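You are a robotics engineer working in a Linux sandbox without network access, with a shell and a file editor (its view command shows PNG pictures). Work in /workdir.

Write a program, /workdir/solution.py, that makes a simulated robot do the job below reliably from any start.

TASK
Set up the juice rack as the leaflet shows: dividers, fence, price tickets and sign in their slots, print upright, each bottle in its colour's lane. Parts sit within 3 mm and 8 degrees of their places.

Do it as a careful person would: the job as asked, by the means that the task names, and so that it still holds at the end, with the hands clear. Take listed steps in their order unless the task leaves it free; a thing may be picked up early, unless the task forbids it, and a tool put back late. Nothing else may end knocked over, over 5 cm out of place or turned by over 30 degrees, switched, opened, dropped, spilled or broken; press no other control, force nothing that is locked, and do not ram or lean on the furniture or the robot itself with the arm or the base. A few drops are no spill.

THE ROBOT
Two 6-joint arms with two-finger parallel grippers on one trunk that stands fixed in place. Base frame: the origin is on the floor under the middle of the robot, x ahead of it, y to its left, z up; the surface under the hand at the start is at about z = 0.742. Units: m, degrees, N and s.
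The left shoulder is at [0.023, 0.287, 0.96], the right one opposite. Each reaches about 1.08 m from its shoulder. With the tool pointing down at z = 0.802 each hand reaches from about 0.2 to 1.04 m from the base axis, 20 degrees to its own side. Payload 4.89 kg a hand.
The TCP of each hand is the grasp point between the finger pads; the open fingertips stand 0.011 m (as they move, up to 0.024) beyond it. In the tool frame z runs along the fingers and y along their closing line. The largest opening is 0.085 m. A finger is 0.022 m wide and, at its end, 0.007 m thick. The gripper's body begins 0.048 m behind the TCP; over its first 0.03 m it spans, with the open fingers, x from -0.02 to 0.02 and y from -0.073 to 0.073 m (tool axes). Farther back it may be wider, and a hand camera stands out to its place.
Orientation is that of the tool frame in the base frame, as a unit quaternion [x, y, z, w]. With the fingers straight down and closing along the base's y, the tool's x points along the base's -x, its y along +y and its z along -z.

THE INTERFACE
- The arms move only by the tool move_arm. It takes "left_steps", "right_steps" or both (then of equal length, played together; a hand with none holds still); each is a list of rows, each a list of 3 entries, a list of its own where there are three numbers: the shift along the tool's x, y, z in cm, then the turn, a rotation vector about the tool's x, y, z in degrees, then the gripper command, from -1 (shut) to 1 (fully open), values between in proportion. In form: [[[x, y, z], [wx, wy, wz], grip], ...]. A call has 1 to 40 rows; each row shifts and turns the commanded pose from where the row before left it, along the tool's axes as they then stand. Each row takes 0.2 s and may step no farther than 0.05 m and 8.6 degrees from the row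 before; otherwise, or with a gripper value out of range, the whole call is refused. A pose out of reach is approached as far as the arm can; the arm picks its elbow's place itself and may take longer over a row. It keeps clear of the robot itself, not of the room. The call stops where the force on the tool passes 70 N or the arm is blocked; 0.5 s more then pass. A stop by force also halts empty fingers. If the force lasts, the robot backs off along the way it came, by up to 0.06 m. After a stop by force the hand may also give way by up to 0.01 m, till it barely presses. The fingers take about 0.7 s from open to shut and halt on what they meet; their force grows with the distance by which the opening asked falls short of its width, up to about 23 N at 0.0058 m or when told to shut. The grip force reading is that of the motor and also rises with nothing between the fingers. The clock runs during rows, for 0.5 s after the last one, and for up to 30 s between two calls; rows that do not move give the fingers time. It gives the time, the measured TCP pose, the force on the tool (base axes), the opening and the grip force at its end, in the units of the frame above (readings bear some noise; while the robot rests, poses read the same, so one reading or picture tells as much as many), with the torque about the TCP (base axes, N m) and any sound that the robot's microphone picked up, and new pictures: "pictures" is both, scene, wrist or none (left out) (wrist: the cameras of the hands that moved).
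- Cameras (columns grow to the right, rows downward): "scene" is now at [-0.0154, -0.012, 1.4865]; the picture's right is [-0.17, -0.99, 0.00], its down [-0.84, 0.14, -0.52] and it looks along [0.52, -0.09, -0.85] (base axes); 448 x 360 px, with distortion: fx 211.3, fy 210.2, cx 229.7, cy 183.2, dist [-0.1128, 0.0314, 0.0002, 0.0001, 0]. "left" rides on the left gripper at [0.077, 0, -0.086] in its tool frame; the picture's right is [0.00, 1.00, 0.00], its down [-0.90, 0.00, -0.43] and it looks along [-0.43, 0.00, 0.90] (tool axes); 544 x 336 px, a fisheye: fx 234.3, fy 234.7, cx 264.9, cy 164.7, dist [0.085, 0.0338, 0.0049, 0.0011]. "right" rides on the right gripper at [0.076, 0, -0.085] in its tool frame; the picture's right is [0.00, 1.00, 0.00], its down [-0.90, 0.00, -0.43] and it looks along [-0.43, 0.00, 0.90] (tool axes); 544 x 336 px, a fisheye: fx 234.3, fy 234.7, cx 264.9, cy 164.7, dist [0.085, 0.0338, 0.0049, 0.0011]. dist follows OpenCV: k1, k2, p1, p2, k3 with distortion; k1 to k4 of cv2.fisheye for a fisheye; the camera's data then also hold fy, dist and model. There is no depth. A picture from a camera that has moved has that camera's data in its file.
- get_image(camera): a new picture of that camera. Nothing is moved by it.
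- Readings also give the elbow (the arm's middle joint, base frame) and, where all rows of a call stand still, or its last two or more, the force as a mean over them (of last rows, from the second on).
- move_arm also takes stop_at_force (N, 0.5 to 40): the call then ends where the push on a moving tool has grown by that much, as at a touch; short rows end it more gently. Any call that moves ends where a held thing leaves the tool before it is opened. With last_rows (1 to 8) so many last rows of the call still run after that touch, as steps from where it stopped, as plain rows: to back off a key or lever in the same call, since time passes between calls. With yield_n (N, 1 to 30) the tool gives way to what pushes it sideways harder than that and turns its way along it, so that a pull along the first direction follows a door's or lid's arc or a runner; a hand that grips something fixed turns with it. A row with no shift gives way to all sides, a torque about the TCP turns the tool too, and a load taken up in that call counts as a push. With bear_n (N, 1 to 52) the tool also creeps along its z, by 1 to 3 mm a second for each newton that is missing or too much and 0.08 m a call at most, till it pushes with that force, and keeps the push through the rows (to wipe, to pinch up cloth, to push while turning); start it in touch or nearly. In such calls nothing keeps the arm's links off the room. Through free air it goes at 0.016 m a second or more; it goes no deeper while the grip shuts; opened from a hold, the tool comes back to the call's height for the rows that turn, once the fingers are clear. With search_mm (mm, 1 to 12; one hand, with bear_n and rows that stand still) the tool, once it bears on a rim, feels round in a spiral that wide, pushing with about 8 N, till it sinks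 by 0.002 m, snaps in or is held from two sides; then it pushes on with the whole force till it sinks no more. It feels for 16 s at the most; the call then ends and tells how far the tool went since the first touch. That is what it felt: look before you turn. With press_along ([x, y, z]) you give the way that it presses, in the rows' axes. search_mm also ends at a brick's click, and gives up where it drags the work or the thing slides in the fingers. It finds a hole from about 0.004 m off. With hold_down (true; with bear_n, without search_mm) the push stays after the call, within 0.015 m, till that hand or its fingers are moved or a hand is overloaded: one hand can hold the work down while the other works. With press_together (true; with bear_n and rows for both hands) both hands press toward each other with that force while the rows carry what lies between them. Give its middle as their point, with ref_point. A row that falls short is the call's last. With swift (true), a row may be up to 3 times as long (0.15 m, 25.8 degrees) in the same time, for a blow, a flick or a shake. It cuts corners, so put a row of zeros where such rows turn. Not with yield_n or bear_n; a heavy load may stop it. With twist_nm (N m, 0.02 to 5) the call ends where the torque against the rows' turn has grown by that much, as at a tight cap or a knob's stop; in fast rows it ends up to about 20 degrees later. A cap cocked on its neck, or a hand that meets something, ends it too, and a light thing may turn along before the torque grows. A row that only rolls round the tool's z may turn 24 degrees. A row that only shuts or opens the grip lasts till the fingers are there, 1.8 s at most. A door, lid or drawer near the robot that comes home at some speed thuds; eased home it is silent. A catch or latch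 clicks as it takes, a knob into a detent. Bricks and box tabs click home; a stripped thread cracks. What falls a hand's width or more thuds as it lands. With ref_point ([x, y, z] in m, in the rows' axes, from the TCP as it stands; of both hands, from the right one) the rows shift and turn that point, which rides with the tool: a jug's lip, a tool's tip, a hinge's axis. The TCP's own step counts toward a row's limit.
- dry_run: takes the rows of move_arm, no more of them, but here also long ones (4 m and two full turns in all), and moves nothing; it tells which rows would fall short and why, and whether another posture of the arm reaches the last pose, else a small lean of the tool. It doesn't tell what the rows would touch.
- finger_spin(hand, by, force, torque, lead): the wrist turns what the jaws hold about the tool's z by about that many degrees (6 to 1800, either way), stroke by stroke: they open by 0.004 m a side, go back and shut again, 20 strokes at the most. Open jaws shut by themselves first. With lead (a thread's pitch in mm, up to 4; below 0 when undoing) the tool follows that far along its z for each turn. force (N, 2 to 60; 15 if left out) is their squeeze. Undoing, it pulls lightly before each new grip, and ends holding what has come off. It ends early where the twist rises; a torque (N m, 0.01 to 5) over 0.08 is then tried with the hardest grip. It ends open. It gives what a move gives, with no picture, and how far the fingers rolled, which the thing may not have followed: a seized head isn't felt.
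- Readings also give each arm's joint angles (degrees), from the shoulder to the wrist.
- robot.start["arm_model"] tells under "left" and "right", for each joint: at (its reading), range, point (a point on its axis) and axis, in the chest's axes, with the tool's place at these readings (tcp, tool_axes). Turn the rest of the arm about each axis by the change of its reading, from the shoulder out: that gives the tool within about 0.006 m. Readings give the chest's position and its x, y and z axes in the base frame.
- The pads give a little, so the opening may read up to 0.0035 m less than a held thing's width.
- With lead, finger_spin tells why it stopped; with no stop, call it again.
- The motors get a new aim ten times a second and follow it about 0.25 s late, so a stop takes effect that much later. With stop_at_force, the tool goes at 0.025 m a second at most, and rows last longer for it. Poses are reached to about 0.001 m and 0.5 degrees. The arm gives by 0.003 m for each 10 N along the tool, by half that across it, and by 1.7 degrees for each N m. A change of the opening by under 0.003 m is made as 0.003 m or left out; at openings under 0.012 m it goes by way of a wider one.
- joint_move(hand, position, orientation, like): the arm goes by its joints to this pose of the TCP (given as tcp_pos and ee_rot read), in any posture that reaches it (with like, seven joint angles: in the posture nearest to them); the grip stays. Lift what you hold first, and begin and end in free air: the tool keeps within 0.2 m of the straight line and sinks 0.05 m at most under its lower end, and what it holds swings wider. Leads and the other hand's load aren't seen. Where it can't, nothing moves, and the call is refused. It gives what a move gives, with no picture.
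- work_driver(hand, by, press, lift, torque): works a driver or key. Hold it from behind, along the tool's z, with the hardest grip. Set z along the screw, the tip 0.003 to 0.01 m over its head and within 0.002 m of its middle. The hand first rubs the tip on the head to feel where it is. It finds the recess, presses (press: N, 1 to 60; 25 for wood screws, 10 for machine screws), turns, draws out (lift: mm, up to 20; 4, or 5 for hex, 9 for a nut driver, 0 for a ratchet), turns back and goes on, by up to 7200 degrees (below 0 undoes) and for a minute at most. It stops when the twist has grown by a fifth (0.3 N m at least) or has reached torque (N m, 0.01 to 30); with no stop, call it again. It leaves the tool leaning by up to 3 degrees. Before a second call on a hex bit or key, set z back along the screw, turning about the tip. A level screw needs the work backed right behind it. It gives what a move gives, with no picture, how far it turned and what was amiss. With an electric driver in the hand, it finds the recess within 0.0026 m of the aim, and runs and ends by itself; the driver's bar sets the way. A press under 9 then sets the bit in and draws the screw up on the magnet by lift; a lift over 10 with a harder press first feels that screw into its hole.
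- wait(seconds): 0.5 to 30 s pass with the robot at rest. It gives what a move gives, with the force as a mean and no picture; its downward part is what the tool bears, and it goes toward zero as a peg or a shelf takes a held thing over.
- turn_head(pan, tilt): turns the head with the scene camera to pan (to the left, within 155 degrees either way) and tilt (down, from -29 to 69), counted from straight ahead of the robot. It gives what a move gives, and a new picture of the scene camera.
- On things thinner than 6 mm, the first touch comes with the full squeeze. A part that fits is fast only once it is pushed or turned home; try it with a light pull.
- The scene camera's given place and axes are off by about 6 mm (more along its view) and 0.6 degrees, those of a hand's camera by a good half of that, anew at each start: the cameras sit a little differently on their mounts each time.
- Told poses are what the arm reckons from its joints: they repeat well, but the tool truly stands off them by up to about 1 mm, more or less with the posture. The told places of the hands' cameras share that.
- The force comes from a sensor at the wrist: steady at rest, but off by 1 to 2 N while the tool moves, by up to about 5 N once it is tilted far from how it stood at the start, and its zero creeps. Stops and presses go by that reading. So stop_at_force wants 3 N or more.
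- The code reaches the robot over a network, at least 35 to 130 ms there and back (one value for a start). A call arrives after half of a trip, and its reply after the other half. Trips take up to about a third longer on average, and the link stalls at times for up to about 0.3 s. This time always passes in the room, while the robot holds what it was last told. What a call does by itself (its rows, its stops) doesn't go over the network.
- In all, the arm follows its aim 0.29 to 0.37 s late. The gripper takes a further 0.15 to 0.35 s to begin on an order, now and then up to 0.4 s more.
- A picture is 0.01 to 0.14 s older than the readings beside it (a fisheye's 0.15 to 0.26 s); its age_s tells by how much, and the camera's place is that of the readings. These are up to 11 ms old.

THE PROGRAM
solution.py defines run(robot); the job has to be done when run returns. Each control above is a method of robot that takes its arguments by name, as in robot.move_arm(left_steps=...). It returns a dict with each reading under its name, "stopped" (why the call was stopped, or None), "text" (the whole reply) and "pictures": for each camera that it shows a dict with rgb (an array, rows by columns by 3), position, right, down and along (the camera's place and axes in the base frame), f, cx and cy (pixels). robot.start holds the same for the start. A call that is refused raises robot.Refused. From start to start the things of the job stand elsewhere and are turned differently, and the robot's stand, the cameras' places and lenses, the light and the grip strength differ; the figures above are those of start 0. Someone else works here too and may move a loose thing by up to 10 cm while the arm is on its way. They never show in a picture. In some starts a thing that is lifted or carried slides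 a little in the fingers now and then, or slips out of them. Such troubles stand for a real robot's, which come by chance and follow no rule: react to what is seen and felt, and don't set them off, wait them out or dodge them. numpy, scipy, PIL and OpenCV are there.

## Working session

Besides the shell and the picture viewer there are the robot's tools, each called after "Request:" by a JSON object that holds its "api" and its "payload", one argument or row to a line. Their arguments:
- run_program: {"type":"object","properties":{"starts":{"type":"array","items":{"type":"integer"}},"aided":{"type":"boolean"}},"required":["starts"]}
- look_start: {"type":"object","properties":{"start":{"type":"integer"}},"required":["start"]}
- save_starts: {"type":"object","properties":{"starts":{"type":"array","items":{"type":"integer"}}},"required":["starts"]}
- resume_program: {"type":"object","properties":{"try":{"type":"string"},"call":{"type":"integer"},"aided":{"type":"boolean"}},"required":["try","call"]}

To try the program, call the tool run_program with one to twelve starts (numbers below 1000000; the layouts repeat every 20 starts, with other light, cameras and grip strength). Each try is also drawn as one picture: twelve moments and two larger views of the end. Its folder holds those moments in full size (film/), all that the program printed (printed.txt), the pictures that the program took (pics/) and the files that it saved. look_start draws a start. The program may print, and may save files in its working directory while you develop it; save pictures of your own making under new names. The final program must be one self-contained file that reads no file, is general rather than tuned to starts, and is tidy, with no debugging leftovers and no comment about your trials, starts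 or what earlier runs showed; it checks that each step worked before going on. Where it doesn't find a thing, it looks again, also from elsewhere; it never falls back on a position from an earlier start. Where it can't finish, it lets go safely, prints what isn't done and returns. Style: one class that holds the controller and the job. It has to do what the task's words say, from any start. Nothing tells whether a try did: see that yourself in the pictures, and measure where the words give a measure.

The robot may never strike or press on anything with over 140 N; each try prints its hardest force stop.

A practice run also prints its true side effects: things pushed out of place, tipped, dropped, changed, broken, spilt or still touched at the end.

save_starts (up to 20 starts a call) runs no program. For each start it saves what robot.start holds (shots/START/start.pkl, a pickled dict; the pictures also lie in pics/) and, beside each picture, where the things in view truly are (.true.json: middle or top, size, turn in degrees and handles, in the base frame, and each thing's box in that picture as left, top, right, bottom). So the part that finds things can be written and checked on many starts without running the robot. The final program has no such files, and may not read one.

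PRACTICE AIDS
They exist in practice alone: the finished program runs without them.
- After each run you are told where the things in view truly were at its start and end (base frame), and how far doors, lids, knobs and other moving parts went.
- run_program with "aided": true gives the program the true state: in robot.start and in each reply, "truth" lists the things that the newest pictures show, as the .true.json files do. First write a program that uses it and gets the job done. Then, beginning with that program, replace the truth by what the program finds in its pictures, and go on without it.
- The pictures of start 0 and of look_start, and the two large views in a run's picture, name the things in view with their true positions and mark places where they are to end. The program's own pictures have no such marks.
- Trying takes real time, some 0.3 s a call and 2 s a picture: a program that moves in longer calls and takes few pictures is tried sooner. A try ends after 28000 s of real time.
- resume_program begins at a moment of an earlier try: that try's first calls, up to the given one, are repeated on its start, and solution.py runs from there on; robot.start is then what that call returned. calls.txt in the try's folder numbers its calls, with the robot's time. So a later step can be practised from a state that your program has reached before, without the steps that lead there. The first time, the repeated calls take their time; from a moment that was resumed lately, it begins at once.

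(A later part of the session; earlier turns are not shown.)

View /workdir/tmp/a.png

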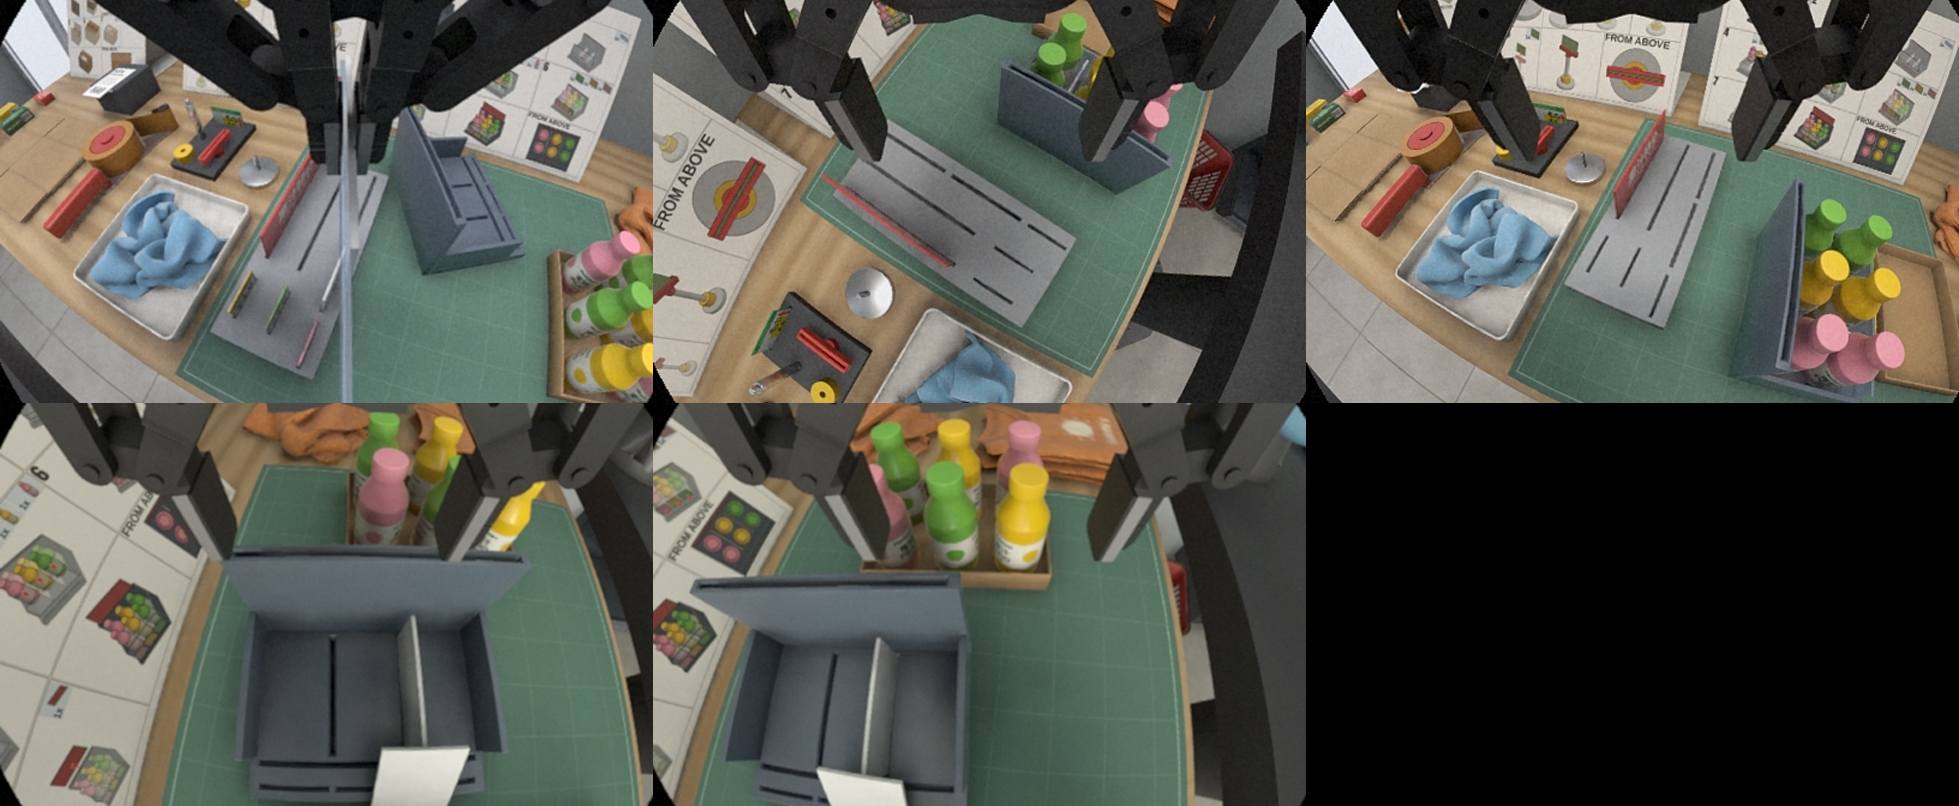

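```bash
cd /workdir && wc -l p1.py p2.py && cat mk.sh && cat p2.py | sed -n 1,420p
```

```text
  580 p1.py
  673 p2.py
 1253 total
#!/bin/bash
cd /workdir
if [ "$1" = final ]; then cat p1.py p2.py | grep -v '#dev$' > solution.py; else cat p1.py p2.py dbg.py > solution.py; fi
python -m pyflakes solution.py 2>/dev/null; python -c "import solution"; wc -l solution.py


# ---------------------------------------------------------------- the job

# The least quality of a fit that is relied on, and the merits at which a part is likely or sure to be there.
GOOD, LIKELY, SURE = 0.3, 0.95, 1.17
ATTEMPTS = 12
TICKET_LEAN = 15.0
PINCH_LEAN = 13.0
SHOULDERS = {"left": (23, 287, 960), "right": (23, -287, 960)}
# The wrist in a hand's frame, how far it may be from the shoulder, and its least x in front of the trunk.
WRIST, REACH, TRUNK_FRONT = (0, 0, 250), 830.0, 140.0
TABLE = make_shape([], [(-2000, 2000, -2000, 2000, -50, 0)]), frame(z=TABLE_Z)
TABLE_TOP = make_shape([], [(-2000, 2000, -2000, 2000, -50, 20)]), frame(z=TABLE_Z)
# Yaw, pitch and distance of a hand's camera for a look over the mat.
STANDS = ((0, 15, 400), (60, 15, 360), (-60, 15, 360), (20, -10, 380))
SEEK_STANDS = ((0, 15, 250, -110), (0, 15, 250, 110), (0, -15, 270, 0), (70, 15, 250, -60))


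def make_thing(kind, colour=None, pose=None, slot=None, sure=True, **more):
    """A thing on the table, with its slot if it stands in the holder, or a step of the leaflet."""
    name = f"{colour} {kind}" if colour else kind
    return SimpleNamespace(kind=kind, colour=colour, name=name, pose=pose, slot=slot, sure=sure, **more)


def strain(hand, *poses):
    """How far the worst of these poses lies beyond what the hand reaches with ease."""
    wrists = np.array([carry(pose, WRIST) for pose in poses])
    return max(0, norm(wrists - SHOULDERS[hand], axis=1).max() - REACH, TRUNK_FRONT - wrists[:, 0].min())


class JuiceRackJob:
    """The controller of both arms, and the job. A step that goes wrong raises RuntimeError."""

    def __init__(self, robot):
        self.robot = robot
        self.reading = robot.start
        self.hand, self.aim, self.opening, self.held = "left", self.hand_pose("left"), 85.0, None
        self.idle = "right", self.hand_pose("right"), 85.0, None
        self.mounts = {}
        self.mat = self.last_seen = None
        self.rack, self.holder = make_thing("rack"), make_thing("holder")
        self.clear_z = TABLE_Z + 150
        self.stock, self.placed = [], []
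        self.attempt = 0

    # ------------------------------------------------------------ controller

    def hand_pose(self, hand=None):
        hand = hand or self.hand
        pose = frame(*np.array(self.reading[f"{hand}_tcp_pos"]) * 1000)
        pose[:3, :3] = Rotation.from_quat(self.reading[f"{hand}_ee_rot"]).as_matrix()
        return pose @ TOOL_TO_HAND

    def width(self):
        return self.reading[f"{self.hand}_grip_width"] * 1000

    def feel(self, *goals, force=None, opening=None, pace=40.0, rest=0, exact=True, **options):
        """Moves through the goals, pace mm a row, and rests for some rows. Tells whether it met something."""
        if opening is not None:
            self.opening = opening
        path = [self.aim]
        for goal in goals:
            start = coordinates(path[-1])
            way = coordinates(goal) - start
            count = int(np.ceil(max(norm(way[:3]) / pace, abs(way[3:]).sum() / 8.0) - 1e-6))
            path += [frame(*start + way * (i + 1) / count) for i in range(count)]
        path += path[-1:] * max(rest, len(path) == 1)
        steps = [TOOL_TO_HAND @ inv(a) @ b @ TOOL_TO_HAND for a, b in zip(path, path[1:])]
        rows = [[(step[:3, 3] / 10).tolist(), Rotation.from_matrix(step[:3, :3]).as_rotvec(degrees=True).tolist(),
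                 self.opening / 42.5 - 1] for step in steps]
        if force:
            options["stop_at_force"] = force
        for first in range(0, len(rows), 40):
            self.reading = self.robot.move_arm(**{f"{self.hand}_steps": rows[first:first + 40]}, **options)
            if self.reading["stopped"]:
                break
        stopped, pose = self.reading["stopped"], self.hand_pose()
        touched = bool(stopped) or (exact and abs(coordinates(inv(path[-1]) @ pose)).max() > (3 if force else 5))
        self.aim = path[-1]
        if touched:
            self.aim = min((a @ frame(*coordinates(inv(a) @ b) * share) for a, b in zip(path, path[1:])
                            for share in np.linspace(0, 1, 11)), key=lambda aim: norm(coordinates(inv(aim) @ pose)))
        error = coordinates(inv(self.aim) @ pose)
        trust = (1, 1) if abs(error).max() > 4 else (1, 0.25) if rest and not touched else (0, 0) if force else (0.25, 0.25)
        self.aim = self.aim @ frame(*error * np.repeat(trust, 3))
        if self.held:
            self.last_seen = pose
            if self.width() < 0.3 * GRIP_WIDTHS[self.held.kind]:
                lost, self.held = self.held, None
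                raise RuntimeError(f"the {lost.name} left the fingers")
        if touched and not force:
            raise RuntimeError(stopped or "the arm fell short")
        return touched

    def move(self, *goals, **options):
        if self.feel(*goals, **options):
            raise RuntimeError("the hand met something on its way")

    def creep(self, *goals, **options):
        """A slow move among things, which ends at a light touch."""
        self.move(*goals, **{"force": 6, "pace": 5, **options})

    def raised(self, pose):
        """The pose, lifted till the hand and what it holds are clear above the job."""
        lowest = carry(pose, gripper_points(0))[:, 2].min()
        if self.held:
            lowest = min(lowest, carry(pose @ self.held.in_hand, SHAPES[self.held.kind].edges[:, 0])[:, 2].min())
        return lifted(pose, max(0, self.clear_z - lowest))

    def travel(self, goal, **options):
        """Takes the hand up and over the goal, clear above the job."""
        start, end = self.raised(self.aim), self.raised(goal)
        if (start - self.aim)[2, 3] > 3 and "opening" in options:
            self.move(start, pace=20)
        self.move(start, end, pace=25 if self.held else 40, **options)

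    def park(self):
        self.travel(frame(*self.mat + (20, 450 if self.hand == "left" else -450, 290)), opening=85, exact=False)

    def swap(self):
        """Gives the work to the other hand, while this one holds still."""
        state = self.hand, self.aim, self.opening, self.held
        (self.hand, self.aim, self.opening, self.held), self.idle = self.idle, state

    def use(self, hand):
        if hand != self.hand:
            self.park()
            self.swap()

    # ------------------------------------------------------------ looking

    def look(self):
        picture = self.robot.get_image(camera=self.hand)["pictures"][self.hand]
        fingers = gripper_shape(self.width()), self.hand_pose()
        return make_view(picture, self.mounts.get(self.hand, np.eye(4)), [fingers])

    def look_from(self, pose):
        """Looks from clear above the pose, keeping within reach and off the leaflets behind the mat."""
        pose = frame(x=min(0, self.mat[0] + 250 - pose[0, 3])) @ pose
        to_wrist = (carry(pose, WRIST) - SHOULDERS[self.hand])[:2]
        pose = frame(*to_wrist * min(0, 0.96 * REACH / norm(to_wrist) - 1)) @ pose
        self.travel(pose, rest=3, exact=False, **({} if self.held else {"opening": 85}))
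        return self.look()

    def look_at(self, target, yaw, pitch, distance, aside=0.0):
        camera_offset = frame(77 - 0.3 * distance, aside, 0.95 * distance - 86)
        return self.look_from(frame(*target, yaw=yaw, pitch=pitch) @ camera_offset)

    def things(self, but=None):
        """(shape, pose) of all that is known on the table and in the hand."""
        found = [(thing, thing.pose) for thing in (self.rack, self.holder, *self.stock)]
        found += [(step, self.rack.pose @ step.place) for step in self.placed]
        if self.held:
            found.append((self.held, self.hand_pose() @ self.held.in_hand))
        _, other_hand, opening, _ = self.idle
        return [(gripper_shape(opening), other_hand)] + [
            (SHAPES[thing.kind], pose) for thing, pose in found if thing is not but and pose is not None]

    def loaded_rack(self):
        """The rack's shape, partly hidden by what has been put into it."""
        members = [(SHAPES["rack"], frame())] + [(SHAPES[step.kind], step.place) for step in self.placed]
        return make_shape(SHAPES["rack"].edges, members=members)

    def locate_mat(self):
        self.mat = find_mat(make_view(self.robot.start["pictures"]["scene"]))
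        for pan in (0, 25, -25):
            if self.mat is None:
                self.mat = find_mat(make_view(self.robot.turn_head(pan=pan, tilt=55)["pictures"]["scene"]))
        if self.mat is None:
            raise RuntimeError("the mat with the job is not in sight")

    def locate_rack(self, view):
        """Looks for the rack till two views in a row agree on its place."""
        for stand in STANDS:
            before = self.rack.pose
            result = find(view, self.loaded_rack(), self.mat, 270, self.things()[-1:] if self.held else [])
            note('survey rack', coordinates(result.pose), result.quality, result.share) #dev
            if result.merit > 0.9:
                self.rack.pose = on_table(result.pose)
                if before is not None and abs(coordinates(inv(before) @ result.pose)).max() < 15:
                    return
            view = self.look_at(self.mat if self.rack.pose is None else self.rack.pose[:3, 3], *stand)
        raise RuntimeError("the rack is not in sight")

    def calibrate_camera(self, overview):
        shape, middle, yaw = self.loaded_rack(), self.rack.pose[:3, 3] + (0, 0, 40), coordinates(self.rack.pose)[3]
        stands = (80 - 5 * self.attempt, 15, 250, 60), (0, -15, 280), (5 * self.attempt - 80, 15, 250, -60)
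        views = [overview] + [self.look_at(middle, *stand) for stand in stands]
        fits = [find(view, shape, middle, 40, yaws=yaw + np.arange(-6, 7, 2)) for view in views]
        result = calibrate(views, [f.matches[0] for f in fits], shape, self.rack.pose)
        note('calib', self.hand, [round(float(f.quality), 2) for f in fits], coordinates(result.mount), coordinates(result.pose), result.quality) #dev
        if result.quality < GOOD:
            raise RuntimeError("the views of the rack disagree")
        self.mounts[self.hand], self.rack.pose = result.mount, result.pose

    def track(self, base, view, blockers=()):
        """Refines the pose of the rack or the holder from close by."""
        others = [*self.things(base), *blockers]
        result = fit([view], SHAPES[base.kind], base.pose, (1, 1, 1, 0.5, 0, 0), others, (3, 2, 1.5))
        note('   track', base.kind, coordinates(inv(base.pose) @ result.pose)[:4], result.quality, result.share) #dev
        if result.share < 0.4 or result.quality < 0.1:
            raise RuntimeError(f"the {base.name} is not where it was")
        base.pose = on_table(result.pose)

    def survey(self):
        """Finds the rack, and the parts that the hand at work fetches. Each attempt looks from elsewhere."""
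        left = self.hand == "left"
        middle = self.mat + (0, 150 if left else -150, 0)
        view = self.look_at(middle, *STANDS[(self.attempt + left) % len(STANDS)])
        self.locate_rack(view)
        if self.hand not in self.mounts:
            self.calibrate_camera(view)
        if not self.held:
            self.stock = [part for part in self.stock if (part.kind == "bottle") == left]
            self.stock += self.survey_plates(view, middle) if left else self.survey_bottles(view, middle)

    def survey_bottles(self, view, middle):
        """The standing bottles that are not yet placed, with any that are astray in the rack in front."""
        def in_rack(pose):
            return clearance(pose[None, :3, 3], rack) < 15

        rack = [(SHAPES["rack"], self.rack.pose)]
        taken = [self.rack.pose @ step.place for step in self.placed if step.kind == "bottle"]
        astray = [(colour, pose) for colour, pose in find_bottles(view, self.rack.pose[:3, 3], 90, DECK_Z, rack)
                  if in_rack(pose) and all(norm((pose - place)[:2, 3]) > 35 for place in taken)]
        waiting = [(colour, pose) for colour, pose in find_bottles(view, middle, 250, TRAY_FLOOR, rack)
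                   if not in_rack(pose)]
        for colour, pose in astray + waiting: note(colour, pose[:3, 3]) #dev
        return [make_thing("bottle", colour, pose) for colour, pose in astray + waiting]

    def survey_plates(self, overview, middle):
        wanted = [kind for kind, _, _ in LEAFLET[len(self.placed):]]
        slots = [(kind, frame(x, y, HOLDER_FLOOR)) for kind, x, y in HOLDER_SLOTS if kind in wanted]
        shape = joined([(SHAPES["holder"], frame())] + [(SHAPES[kind], slot) for kind, slot in slots])
        rack = [(self.loaded_rack(), self.rack.pose)]
        pose = on_table(find(overview, shape, middle, 200, rack).pose)
        stands = (20, -130), (4 * self.attempt - 20, -10), (20, 130)
        views = [self.look_from(facing(pose) @ frame(x, y, 200, pitch=15)) for x, y in stands]
        result = fit(views, shape, pose, (3, 3, 0.1, 1, 0, 0), rack)
        note('holder', coordinates(result.pose), result.quality) #dev
        if result.quality < GOOD:
            raise RuntimeError("the parts holder is not in sight")
        self.holder.pose, plates = result.pose, []
        for kind, slot in slots:
            others = [(SHAPES[other], self.holder.pose @ place) for other, place in slots if place is not slot]
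            result = find_in_slot(views, kind, self.holder.pose @ slot, self.things() + others)
            note('  ', kind, coordinates(inv(self.holder.pose @ slot) @ result.pose), result.share, result.quality, part_colour(views, kind, result.pose)) #dev
            if result.merit > LIKELY:
                colour = part_colour(views, kind, result.pose)
                plates.append(make_thing(kind, colour, result.pose, slot, sure=result.merit > SURE))
        return plates

    def inspect(self, step):
        """Looks at the step's place. Gives the part if it is there or nearly so, and whether it sits right."""
        place, height = self.rack.pose @ step.place, SHAPES[step.kind].edges[:, 0, 2].max()
        views = [self.look_from(facing(place) @ frame(60 - 10 * self.attempt, 0, height + 45))]
        self.track(self.rack, views[0], [(SHAPES[step.kind], place)])
        place = self.rack.pose @ step.place
        if step.kind == "bottle":
            rack = [(self.loaded_rack(), self.rack.pose)]
            result = max((fit(views, SHAPES["bottle"], place @ frame(x, y), (3, 3, 0.1, 0, 0, 0), rack)
                          for x in (-4, 0, 4) for y in (-4, 0, 4)), key=lambda result: result.share)
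            sits = norm((result.pose - place)[:2, 3]) < 2.0
        else:
            aside = 140 if step.kind == "divider" and step.place[0, 3] > 0 else -140
            views.append(self.look_from(facing(place @ frame(0, aside)) @ frame(40 + 10 * self.attempt)))
            result = find_in_slot(views, step.kind, place, self.things())
            sits = (result.pose - place)[2, 3] < 1.5
        note('   check', coordinates(inv(place) @ result.pose), result.share, result.quality, sits, part_colour(views, step.kind, result.pose), truth(self, step, place)) #dev
        colour = part_colour(views, step.kind, result.pose)
        merit = result.merit + COLOUR_MERIT * (step.kind == "bottle" and colour == step.colour)
        if merit < LIKELY or (colour != step.colour and (colour or merit < 1.4)):
            return None, False
        part = make_thing(step.kind, step.colour, result.pose, sure=merit > SURE)
        self.stock = [other for other in self.stock if norm((other.pose - part.pose)[:3, 3]) > 20]
        return part, sits and part.sure

    def seek(self, step):
        """Looks all round for a lost part: where it last was, where it came from, at the rack, then all over the mat."""
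        source = frame(*self.mat + (-30, -200, 0)) if step.kind == "bottle" else self.holder.pose
        middles = [pose[:3, 3] for pose in (self.last_seen, source, self.rack.pose) if pose is not None]
        middles += [self.mat + (x, y, 0) for y in (0, 190, -190) for x in (-110, 130)]
        best = 0, None
        for count, (x, y, _) in enumerate(middles):
            middle = x, y, TABLE_Z + DECK_Z
            views = [self.look_at(middle, yaw - 5 * self.attempt, *stand) for yaw, *stand in SEEK_STANDS]
            found = find_fallen(views, step.kind, step.colour, middle, 120, self.things())
            note('seek', np.array(middle), f'<{found[0] * 100:.0f}>', *([coordinates(found[1]), truth(self, step, found[1])] if found[0] > 1.85 else [])) #dev
            best = max(best, found, key=itemgetter(0))
            if best[0] > (2.15 if count < 2 else 1.9):
                self.last_seen = best[1] @ frame(z=SIZES[step.kind][2] / 2)
                return [make_thing(step.kind, step.colour, best[1])]
        return []

    def choose_part(self, step, seen):
        """A part for the step. One that is seen at its place or is astray comes first, as it may be in the way."""
        parts = [part for part in (seen, *self.stock) if part and part.name == step.name]
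        needed = sum((kind, colour) == (step.kind, step.colour) for kind, colour, _ in LEAFLET[len(self.placed):])
        if sum(part.sure for part in parts) < needed and self.attempt:
            self.stock = [part for part in self.stock if part.sure or part.name != step.name]
            parts = self.seek(step) + parts
        if not parts:
            raise RuntimeError(f"no {step.name} is in sight")
        return parts[0]

    # ------------------------------------------------------------ taking

    def plate_grip(self, part, step):
        """The deepest, most upright and central grip that leaves the hand room, here and in the rack."""
        height, own_roll = PLATES[part.kind][2], coordinates(part.pose)[5]
        depths, lean = ((14, 9), TICKET_LEAN) if part.kind == "ticket" else ((22, 9), 0)
        place = facing(self.rack.pose @ step.place @ frame(z=SLOT_DEPTHS[part.kind] * bool(lean), roll=lean))
        points, things = gripper_points(12), self.things(part) + [TABLE_TOP]
        wanted = part.kind == step.kind
        rolls = [roll for roll in (0, -4, 4, -8, 8, -13, 13) if wanted and abs(roll - own_roll) < 20] or [own_roll]
        options = sorted((0.1 * abs(x) + 0.05 * abs(pitch) + 0.07 * roll ** 2 + 14 * (depth < depths[0]), x, pitch, roll, depth)
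                         for x in (0, -12, 12) for pitch in range(-50, 51, 10) for roll in rolls for depth in depths)
        best = -np.inf, None
        for cost, x, pitch, roll, depth in options:
            if 6 - cost < best[0]:
                break
            grip = frame(x, 0, height - depth / 2, pitch=pitch) @ frame(z=fingertip(0) - depth / 2)
            hands = [part.pose @ leaning(roll - own_roll) @ grip] + [place @ grip] * wanted
            swept = np.vstack([carry(lifted(hand, rise), points) for hand in hands for rise in (0, 15, 35)])
            room = clearance(swept, things)
            cost += 0.3 * strain(self.hand, *hands, *[lifted(hand, 130) for hand in hands])
            best = max(best, (min(6, room, 5 * room - 8) - cost, inv(part.pose) @ hands[0]), key=itemgetter(0))
        note(part.name, 'grip', best[0], coordinates(best[1]), clearance(carry(part.pose @ best[1], points), things)) #dev
        return best[1]

    def take(self, part, step):
        """Grips a part by its top, after a close look at it."""
        shape, part.pose = SHAPES[part.kind], facing(part.pose)
        if part.kind == "bottle":
            if part.pose[2, 2] > 0.998:
                part.pose = frame(*part.pose[:3, 3], yaw=coordinates(facing(self.rack.pose @ step.place))[3])
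            grip, spread, opening = frame(z=BOTTLE_HEIGHT + 8), (3, 3, 0.1, 0, 0, 0), 44
        else:
            grip, spread, opening = self.plate_grip(part, step), (1, 0.7, 0.1, 0.5, 0, 1), 12
        top = carry(inv(grip), (0, 0, shape.edges[:, 0, 2].max()))
        astride = grip @ frame(0, top[1])
        self.travel(lifted(part.pose @ astride, 45), opening=opening, rest=3)
        view = self.look()
        if part.slot is not None:
            before = self.holder.pose
            self.track(self.holder, view)
            for plate in self.stock:
                if plate.slot is not None:
                    plate.pose = self.holder.pose @ inv(before) @ plate.pose
        result = fit([view], shape, part.pose, spread, self.things(part), (3, 2, 1.5))
        note(part.name, 'seen', coordinates(inv(part.pose) @ result.pose), result.share, result.quality, part_colour([view], part.kind, result.pose)) #dev
        if result.share > 0.5 and part_colour([view], part.kind, result.pose) in (part.colour, None):
            part.pose = result.pose
        elif part.slot is None:
            raise RuntimeError(f"the {part.name} is not where it was")
        self.creep(lifted(part.pose @ astride, 5), part.pose @ grip, rest=1)
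        self.move(opening=0)
        note('   width', self.width()) #dev
        if not 0.7 < self.width() / GRIP_WIDTHS[part.kind] < 2.5:
            self.move(opening=opening)
            raise RuntimeError(f"the fingers missed the {part.name}")
        part.in_hand = frame(*coordinates(inv(self.hand_pose()) @ part.pose) * [1, 0, 1, 0, 1, 0])
        self.stock = [other for other in self.stock if other is not part]
        part.pinched, self.held = False, part

    # ------------------------------------------------------------ fallen parts

    def edge_grips(self, kind, pose, room):
        """(width, hand's pose) of the grips on two edges of a lying plate that have this much room.

        The hand leans, so that a corner of each finger reaches right down beside the plate.
        """
        length, thickness, height = PLATES[kind]
        spots = [(length, 0, 90)] * (length < 75)
        offsets = sorted({min(x, length / 2 - 12) for x in (32, 48)})
        spots += [(height, end * x, 90 - 90 * end) for x in offsets for end in (-1, 1)]
        things, grips = self.things() + [TABLE], []
        for width, x, yaw in spots:
            spot = pose @ frame(x, -thickness / 2, height / 2, roll=-90) @ frame(yaw=yaw)
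            hand = facing(spot @ frame(11, pitch=PINCH_LEAN) @ frame(-11, 0, fingertip(width + 6)))
            swept = np.vstack([carry(hand, gripper_points(width + 6)) + rise * pose[:3, 1] for rise in (3.5, 30)])
            if clearance(swept, things) > room:
                grips.append((width, hand))
        return grips

    def way_out(self, part, tried):
        """The shortest shift that brings a lying plate to where it can be gripped, but none tried from here."""
        def out_of_bounds(point):
            return (abs(point - self.mat - (60, 0, 0))[:2] - (215, 270)).max()

        points, things = face_points(part.kind).reshape(-1, 3), self.things()
        above = carry(part.pose, points) + (0, 0, 3)
        least, farthest = min(0, clearance(above, things) - 0.3), max(0, out_of_bounds(above.mean(0))) + 15
        ways = [frame(yaw=yaw)[:3, 0] for yaw in coordinates(part.pose)[3] + np.arange(0, 360, 15)]
        for start, shift in tried:
            if norm(above.mean(0) - start) < 0.4 * norm(shift):
                ways = [way for way in ways if way @ shift < 0.6 * norm(shift)]
        for distance in range(5, 200, 3):
            ways = [way for way in ways if clearance(above + way * distance, things) > least
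                    and out_of_bounds(above.mean(0) + way * distance) < farthest]
            for way in ways:
                below = np.r_[(above.mean(0) + way * distance)[:2], TABLE_Z + DECK_Z / 2]
                floor = DECK_Z if clearance(below[None], things) < -6 else 0
                goal = laid_flat(part.kind, frame(*way * distance) @ part.pose, floor)
                if clearance(carry(goal, points), things) > 0.5 and self.edge_grips(part.kind, goal, 3):
                    tried.append((above.mean(0), way * (distance + 2)))
                    return tried[-1][1]
        tried.clear()
        raise RuntimeError(f"the {part.name} lies where the fingers cannot get at it")

    def slide(self, part, shift):
        """Slides a lying plate under the shut fingertips, or pushes a slanting one along by its end."""
        length, thickness, height = PLATES[part.kind]
        points, things = gripper_points(0), self.things() + [TABLE]
        along = shift @ part.pose[:3, 0] / norm(shift)
        by_end = part.pose[2, 1] < 0.985 and abs(along) > 0.8
        if by_end:
            offsets, rise, yaws = [-np.sign(along) * (length / 2 + 14)], -8, [0]
            shift = shift * (1 + 4 / norm(shift))
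```

```bash
cd /workdir && sed -n 420,673p p2.py
```

```text
            shift = shift * (1 + 4 / norm(shift))
        else:
            offsets, rise, yaws = [-length / 4, 0, length / 4], thickness / 2, [0, 90, 45, -45]

        def worth(hand):
            swept = np.vstack([carry(hand, points) + share * shift + (0, 0, 4) for share in np.linspace(0, 1, 9)])
            x, _, z = carry(inv(part.pose) @ hand, (0, 0, -fingertip(0)))
            return min(4, clearance(swept, things)) - 0.05 * np.hypot(x, z - height / 2)

        spots = carry(part.pose, [(x, 0, z * height) for x in offsets for z in (0.25, 0.4, 0.5, 0.6, 0.75)])
        hand = max((facing(frame(*spot + (0, 0, rise + fingertip(0)), yaw=coordinates(part.pose)[3] + yaw))
                    for spot in spots for yaw in yaws), key=worth)
        note('slide', shift, by_end, worth(hand), (inv(part.pose) @ hand)[:3, 3]) #dev
        self.travel(hand, opening=0)
        self.creep(lifted(hand, 15))
        touched = self.feel(lifted(hand, 3 if by_end else -18), pace=2, force=3.5)
        if by_end:
            self.feel(lifted(self.aim, 1), lifted(frame(*shift) @ self.aim, 1), pace=2, force=6)
        elif touched:
            self.feel(frame(*shift) @ self.aim, pace=2, force=20, bear_n=6)
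        note('   slid', coordinates(inv(hand) @ self.hand_pose()), truth(self, part, frame(*shift) @ part.pose)) #dev
        self.last_seen = frame(*shift) @ self.last_seen
        self.move(lifted(self.aim, 30), pace=10)

    def raise_by(self, prop, part, step):
        """Pushes a plate that leans on its neighbour in the holder upright with that neighbour."""
        self.stock.append(part)
        self.take(prop, step)
        self.creep(lifted(self.aim, 16), force=15)
        arc = [carry(on_table(part.pose) @ frame(roll=roll), (0, 0, PLATES[part.kind][2]))
               for roll in np.linspace(coordinates(part.pose)[5], 0, 9)]
        self.feel(*[frame(*top - arc[0]) @ self.aim for top in arc], force=8, pace=3, rest=3)
        note('   raised', truth(self, part, on_table(part.pose, 746))) #dev
        self.let_go()

    def pinch_up(self, part, width, hand):
        """Takes a lying part by its sides, squeezing it only lightly."""
        def above(rise):
            return frame(*rise * part.pose[:3, 1]) @ hand

        self.travel(above(12), opening=width + 6, rest=2)
        self.creep(above(12), above(8), rest=2)
        for _ in range(2):
            touched = self.feel(above(-4), pace=1, force=3.5)
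            note('  pinch', touched, coordinates(inv(hand) @ self.hand_pose()), self.reading['left_ft_force']) #dev
            if (self.hand_pose() - hand)[:3, 3] @ part.pose[:3, 1] < 1.5:
                break
        else:
            raise RuntimeError(f"the fingers did not get down beside the {part.name}")
        self.move(lifted(self.aim, 0.2), opening=width - 4, rest=5)
        note('  width', self.width(), self.reading['left_grasp_force'], self.reading['left_ft_force']) #dev
        part.in_hand = inv(self.hand_pose()) @ part.pose
        stopped = self.feel(above(20), force=25, pace=5, rest=3)
        note('  width', self.width(), self.reading['left_grasp_force'], truth(self, part, self.hand_pose() @ part.in_hand)) #dev
        if stopped or self.width() < width - 2:
            self.move(opening=width + 6)
            raise RuntimeError(f"the fingers missed the {part.name}")
        part.pinched, self.held = True, part

    def hand_over(self, step):
        """Passes a part that the left hand holds by its sides into the right hand's usual grip."""
        part = self.held
        offer = frame(self.mat[0] - 50, -20, TABLE_Z + 270, yaw=18, roll=45)
        self.travel(offer @ inv(part.in_hand), rest=3)
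        note('  offer', self.width(), truth(self, part, self.hand_pose() @ part.in_hand)) #dev
        self.swap()
        self.take(make_thing(part.kind, part.colour, offer), step)
        self.held.pose = facing(on_table(part.pose @ frame(z=SIZES[part.kind][2] / 2)))
        self.swap()
        self.held = None
        self.move(opening=min(85, self.opening + 14))
        self.move(self.aim @ frame(z=60), pace=15, exact=False)
        self.use("right")

    def take_up_bottle(self, part, step):
        """Takes up a fallen bottle by its body, where the fingers have most room."""
        width, things = SIZES["bottle"][0], self.things() + [TABLE]

        def room(hand):
            return clearance(np.vstack([carry(lifted(hand, rise), gripper_points(width + 6)) for rise in (0, 30)]), things)

        grips = [(pose, facing(pose @ frame(z=z, roll=-90) @ frame(z=14, yaw=90)))
                 for z in (45, 20, 65) for pose in (part.pose @ frame(yaw=spin) for spin in (0, -20, 20, -35, 35))]
        grips.sort(key=lambda grip: strain("left", grip[1]) - min(3, room(grip[1])))
        part.pose, hand = grips[step.pinches]
        step.pinches += 1
        self.pinch_up(part, width, hand)

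    def take_up_plate(self, part, step):
        """Takes up a fallen plate, or else shifts it so that the next attempt can."""
        grips = self.edge_grips(part.kind, part.pose, 0.5)[step.pinches:2]
        top = carry(part.pose, face_points(part.kind)[-1])
        props = [other for other in self.stock if other.slot is not None and clearance(top, [(SHAPES[other.kind], other.pose)]) < 4]
        note('recover', len(grips), len(props)) #dev
        if props and part.pose[2, 2] > 0.4:
            self.raise_by(max(props, key=lambda prop: PLATES[prop.kind][0]), part, step)
            raise RuntimeError(f"the {part.name} had to be stood up first")
        step.pinches = step.pinches + 1 if grips else 0
        if not grips:
            self.slide(part, self.way_out(part, step.slides))
            raise RuntimeError(f"the {part.name} had to be slid into the open first")
        self.pinch_up(part, *grips[0])

    # ------------------------------------------------------------ putting

    def put_plate(self, base, slot):
        """Sets one corner into the slot, slides it to the slot's end and swings the other corner down."""
        part, half = self.held, PLATES[self.held.kind][0] / 2
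        deep = SLOT_DEPTHS[part.kind] if base is self.rack else DECK_Z - HOLDER_FLOOR
        # The bottles leave an upright hand no room, so a ticket goes in leaning and drops the rest of the way.
        lean, floor, push = (TICKET_LEAN, 3.5, 5) if part.kind == "ticket" and base is self.rack else (0, deep, 6)
        flip = inv(base.pose @ slot) @ facing(base.pose @ slot)
        tilt = np.degrees(floor / (2 * half))
        gripped_at = carry(inv(part.in_hand), (0, 0, 7 - fingertip(0)))[0]
        end = -1 if (slot @ flip)[1, 0] > 0.5 or gripped_at < -half / 4 else 1

        def at(depth, gap, pitch, aside=0.0):
            edge = slot @ frame(0, aside + 0.02 * lean, deep - 2, roll=lean) @ frame(z=2 - depth) @ flip
            corner = frame(end * (half - gap), pitch=end * pitch)
            return base.pose @ edge @ corner @ frame(-end * half) @ inv(part.in_hand)

        def reached():
            """The gap and the depth that the hand has come to."""
            axes = (base.pose @ slot @ frame(roll=lean) @ flip)[:3, :3]
            x, _, z = (self.hand_pose() - at(0, 0, tilt))[:3, 3] @ axes
            return -end * x, -z

        def rep(tag, t=None): #dev
            note('     ', tag, t, np.array(reached()) * (1, -1) + (0, floor), self.reading[f'{self.hand}_ft_force'], truth(self, part, base.pose @ slot @ flip), aside) #dev
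        self.travel(at(0, 4, tilt), rest=3)
        self.track(base, self.look())
        for again, aside in enumerate((0, 0.7, -0.7, 1.4, -1.4, 0)):
            if again:
                self.creep(lifted(self.aim, deep), force=15)
            self.creep(at(-16, 4, tilt, aside), rest=3)
            self.track(base, self.look())
            rep('above') #dev
            self.feel(at(-14, 4, tilt, aside), at(floor + 14, 4, tilt, aside), pace=1.8, force=push)
            rep('floor') #dev
            depth = reached()[1]
            felt_end = self.feel(*[at(depth - 0.3, gap, tilt, aside) for gap in (3.5, -8)], pace=0.8, force=3.5)
            rep('end', felt_end) #dev
            if felt_end:
                gap = reached()[0] - floor * np.radians(tilt)
                self.feel(at(depth - 0.3 * floor, gap - 0.6, 0, aside), at(depth + 5, gap - 0.2, 0, aside),
                          pace=1.2, force=push)
                rep('down', True) #dev
                if reached()[1] - depth > 1.75:
                    break
        if not felt_end:
            raise RuntimeError("the slot's end was not felt")
        self.held = None
        self.move(opening=7, rest=2)
        if lean:
            tip = carry(inv(base.pose @ slot) @ self.aim, (0, 0, -fingertip(7)))
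            self.move(frame(*base.pose[:3, 1] * (2.0 - tip[1])) @ self.aim, pace=1.5, rest=3)
        else:
            self.move(opening=14)

    def put_bottle(self, step):
        part = self.held
        flip = inv(self.rack.pose @ step.place) @ facing(self.rack.pose @ step.place)

        def at(z):
            return self.rack.pose @ step.place @ frame(z=z) @ flip @ inv(part.in_hand)

        self.travel(at(0), rest=3)
        self.track(self.rack, self.look())
        self.creep(at(14), rest=3)
        self.track(self.rack, self.look())
        touched = self.feel(at(10), at(-6), pace=1.8, force=3.5)
        note('   down', touched, coordinates(inv(at(0)) @ self.hand_pose()), self.reading['right_ft_force']) #dev
        self.held = None
        self.move(opening=42)
        self.move(lifted(self.aim, 30), pace=10)

    def let_go(self):
        """Sets what the hand holds back where it came from."""
        part = self.held
        if part and part.slot is not None:
            self.put_plate(self.holder, part.slot)
        elif part:
            self.travel(part.pose @ inv(part.in_hand), exact=False)
            self.feel(lifted(part.pose @ inv(part.in_hand), -20), force=5, pace=4)
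            self.held = None
            self.move(opening=min(85, self.width() + 12))

    # ------------------------------------------------------------ the steps

    def do_step(self, step):
        """Brings a part into its place, going on from whatever an earlier attempt left."""
        other_hand, _, _, other_held = self.idle
        if other_held:
            self.use(other_hand)
        if self.held and (self.held.pinched or self.held.name != step.name):
            self.let_go()
        hands = ("right", "left") if step.kind == "bottle" else ("left", "right")
        if self.attempt:
            self.use(self.hand if self.held else hands[0])
            self.survey()
        if not self.held:
            part, sits = self.inspect(step) if step.begun else (None, False)
            if sits:
                return
            part = self.choose_part(step, part)
            if part.pose[2, 2] > (0.45 if step.kind == "bottle" else 0.85):
                place = self.rack.pose @ step.place @ frame(roll=TICKET_LEAN * (step.kind == "ticket"))
                self.use(min(hands, key=lambda hand: strain(hand, lifted(part.pose, 190), lifted(place, 190))))
                self.take(part, step)
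                self.creep(lifted(self.aim, 16), force=15)
            else:
                self.use("left")
                (self.take_up_bottle if step.kind == "bottle" else self.take_up_plate)(part, step)
                self.hand_over(step)
        step.begun = True
        if step.kind == "bottle":
            self.put_bottle(step)
        else:
            self.put_plate(self.rack, step.place)
        if step.kind == "sign":
            self.clear_z = TABLE_Z + 210
        if not self.inspect(step)[1]:
            raise RuntimeError("it is not seen sitting in its place")

    def retry(self, name, action, *arguments):
        for self.attempt in range(ATTEMPTS):
            try:
                return action(*arguments)
            except RuntimeError as trouble:
                print(f"{name}: {trouble}")
        raise RuntimeError(f"{ATTEMPTS} attempts at the {name} failed")

    def run(self):
        steps = [make_thing(kind, colour, place=place, begun=False, pinches=0, slides=[]) for kind, colour, place in LEAFLET]
        try:
            self.locate_mat()
            for hand in ("right", "left"):
                self.use(hand)
                self.retry("survey", self.survey)
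            for step in steps:
                self.retry(step.name, self.do_step, step)
                self.placed.append(step)
        except RuntimeError as trouble:
            print(f"Giving up: {trouble}. Not done: {', '.join(step.name for step in steps[len(self.placed):])}.")
        try:
            self.let_go()
            if self.mat is not None:
                self.park()
        except RuntimeError as trouble:
            print(f"The {self.hand} hand could not be drawn clear: {trouble}")


def run(robot):
    JuiceRackJob(robot).run()
```

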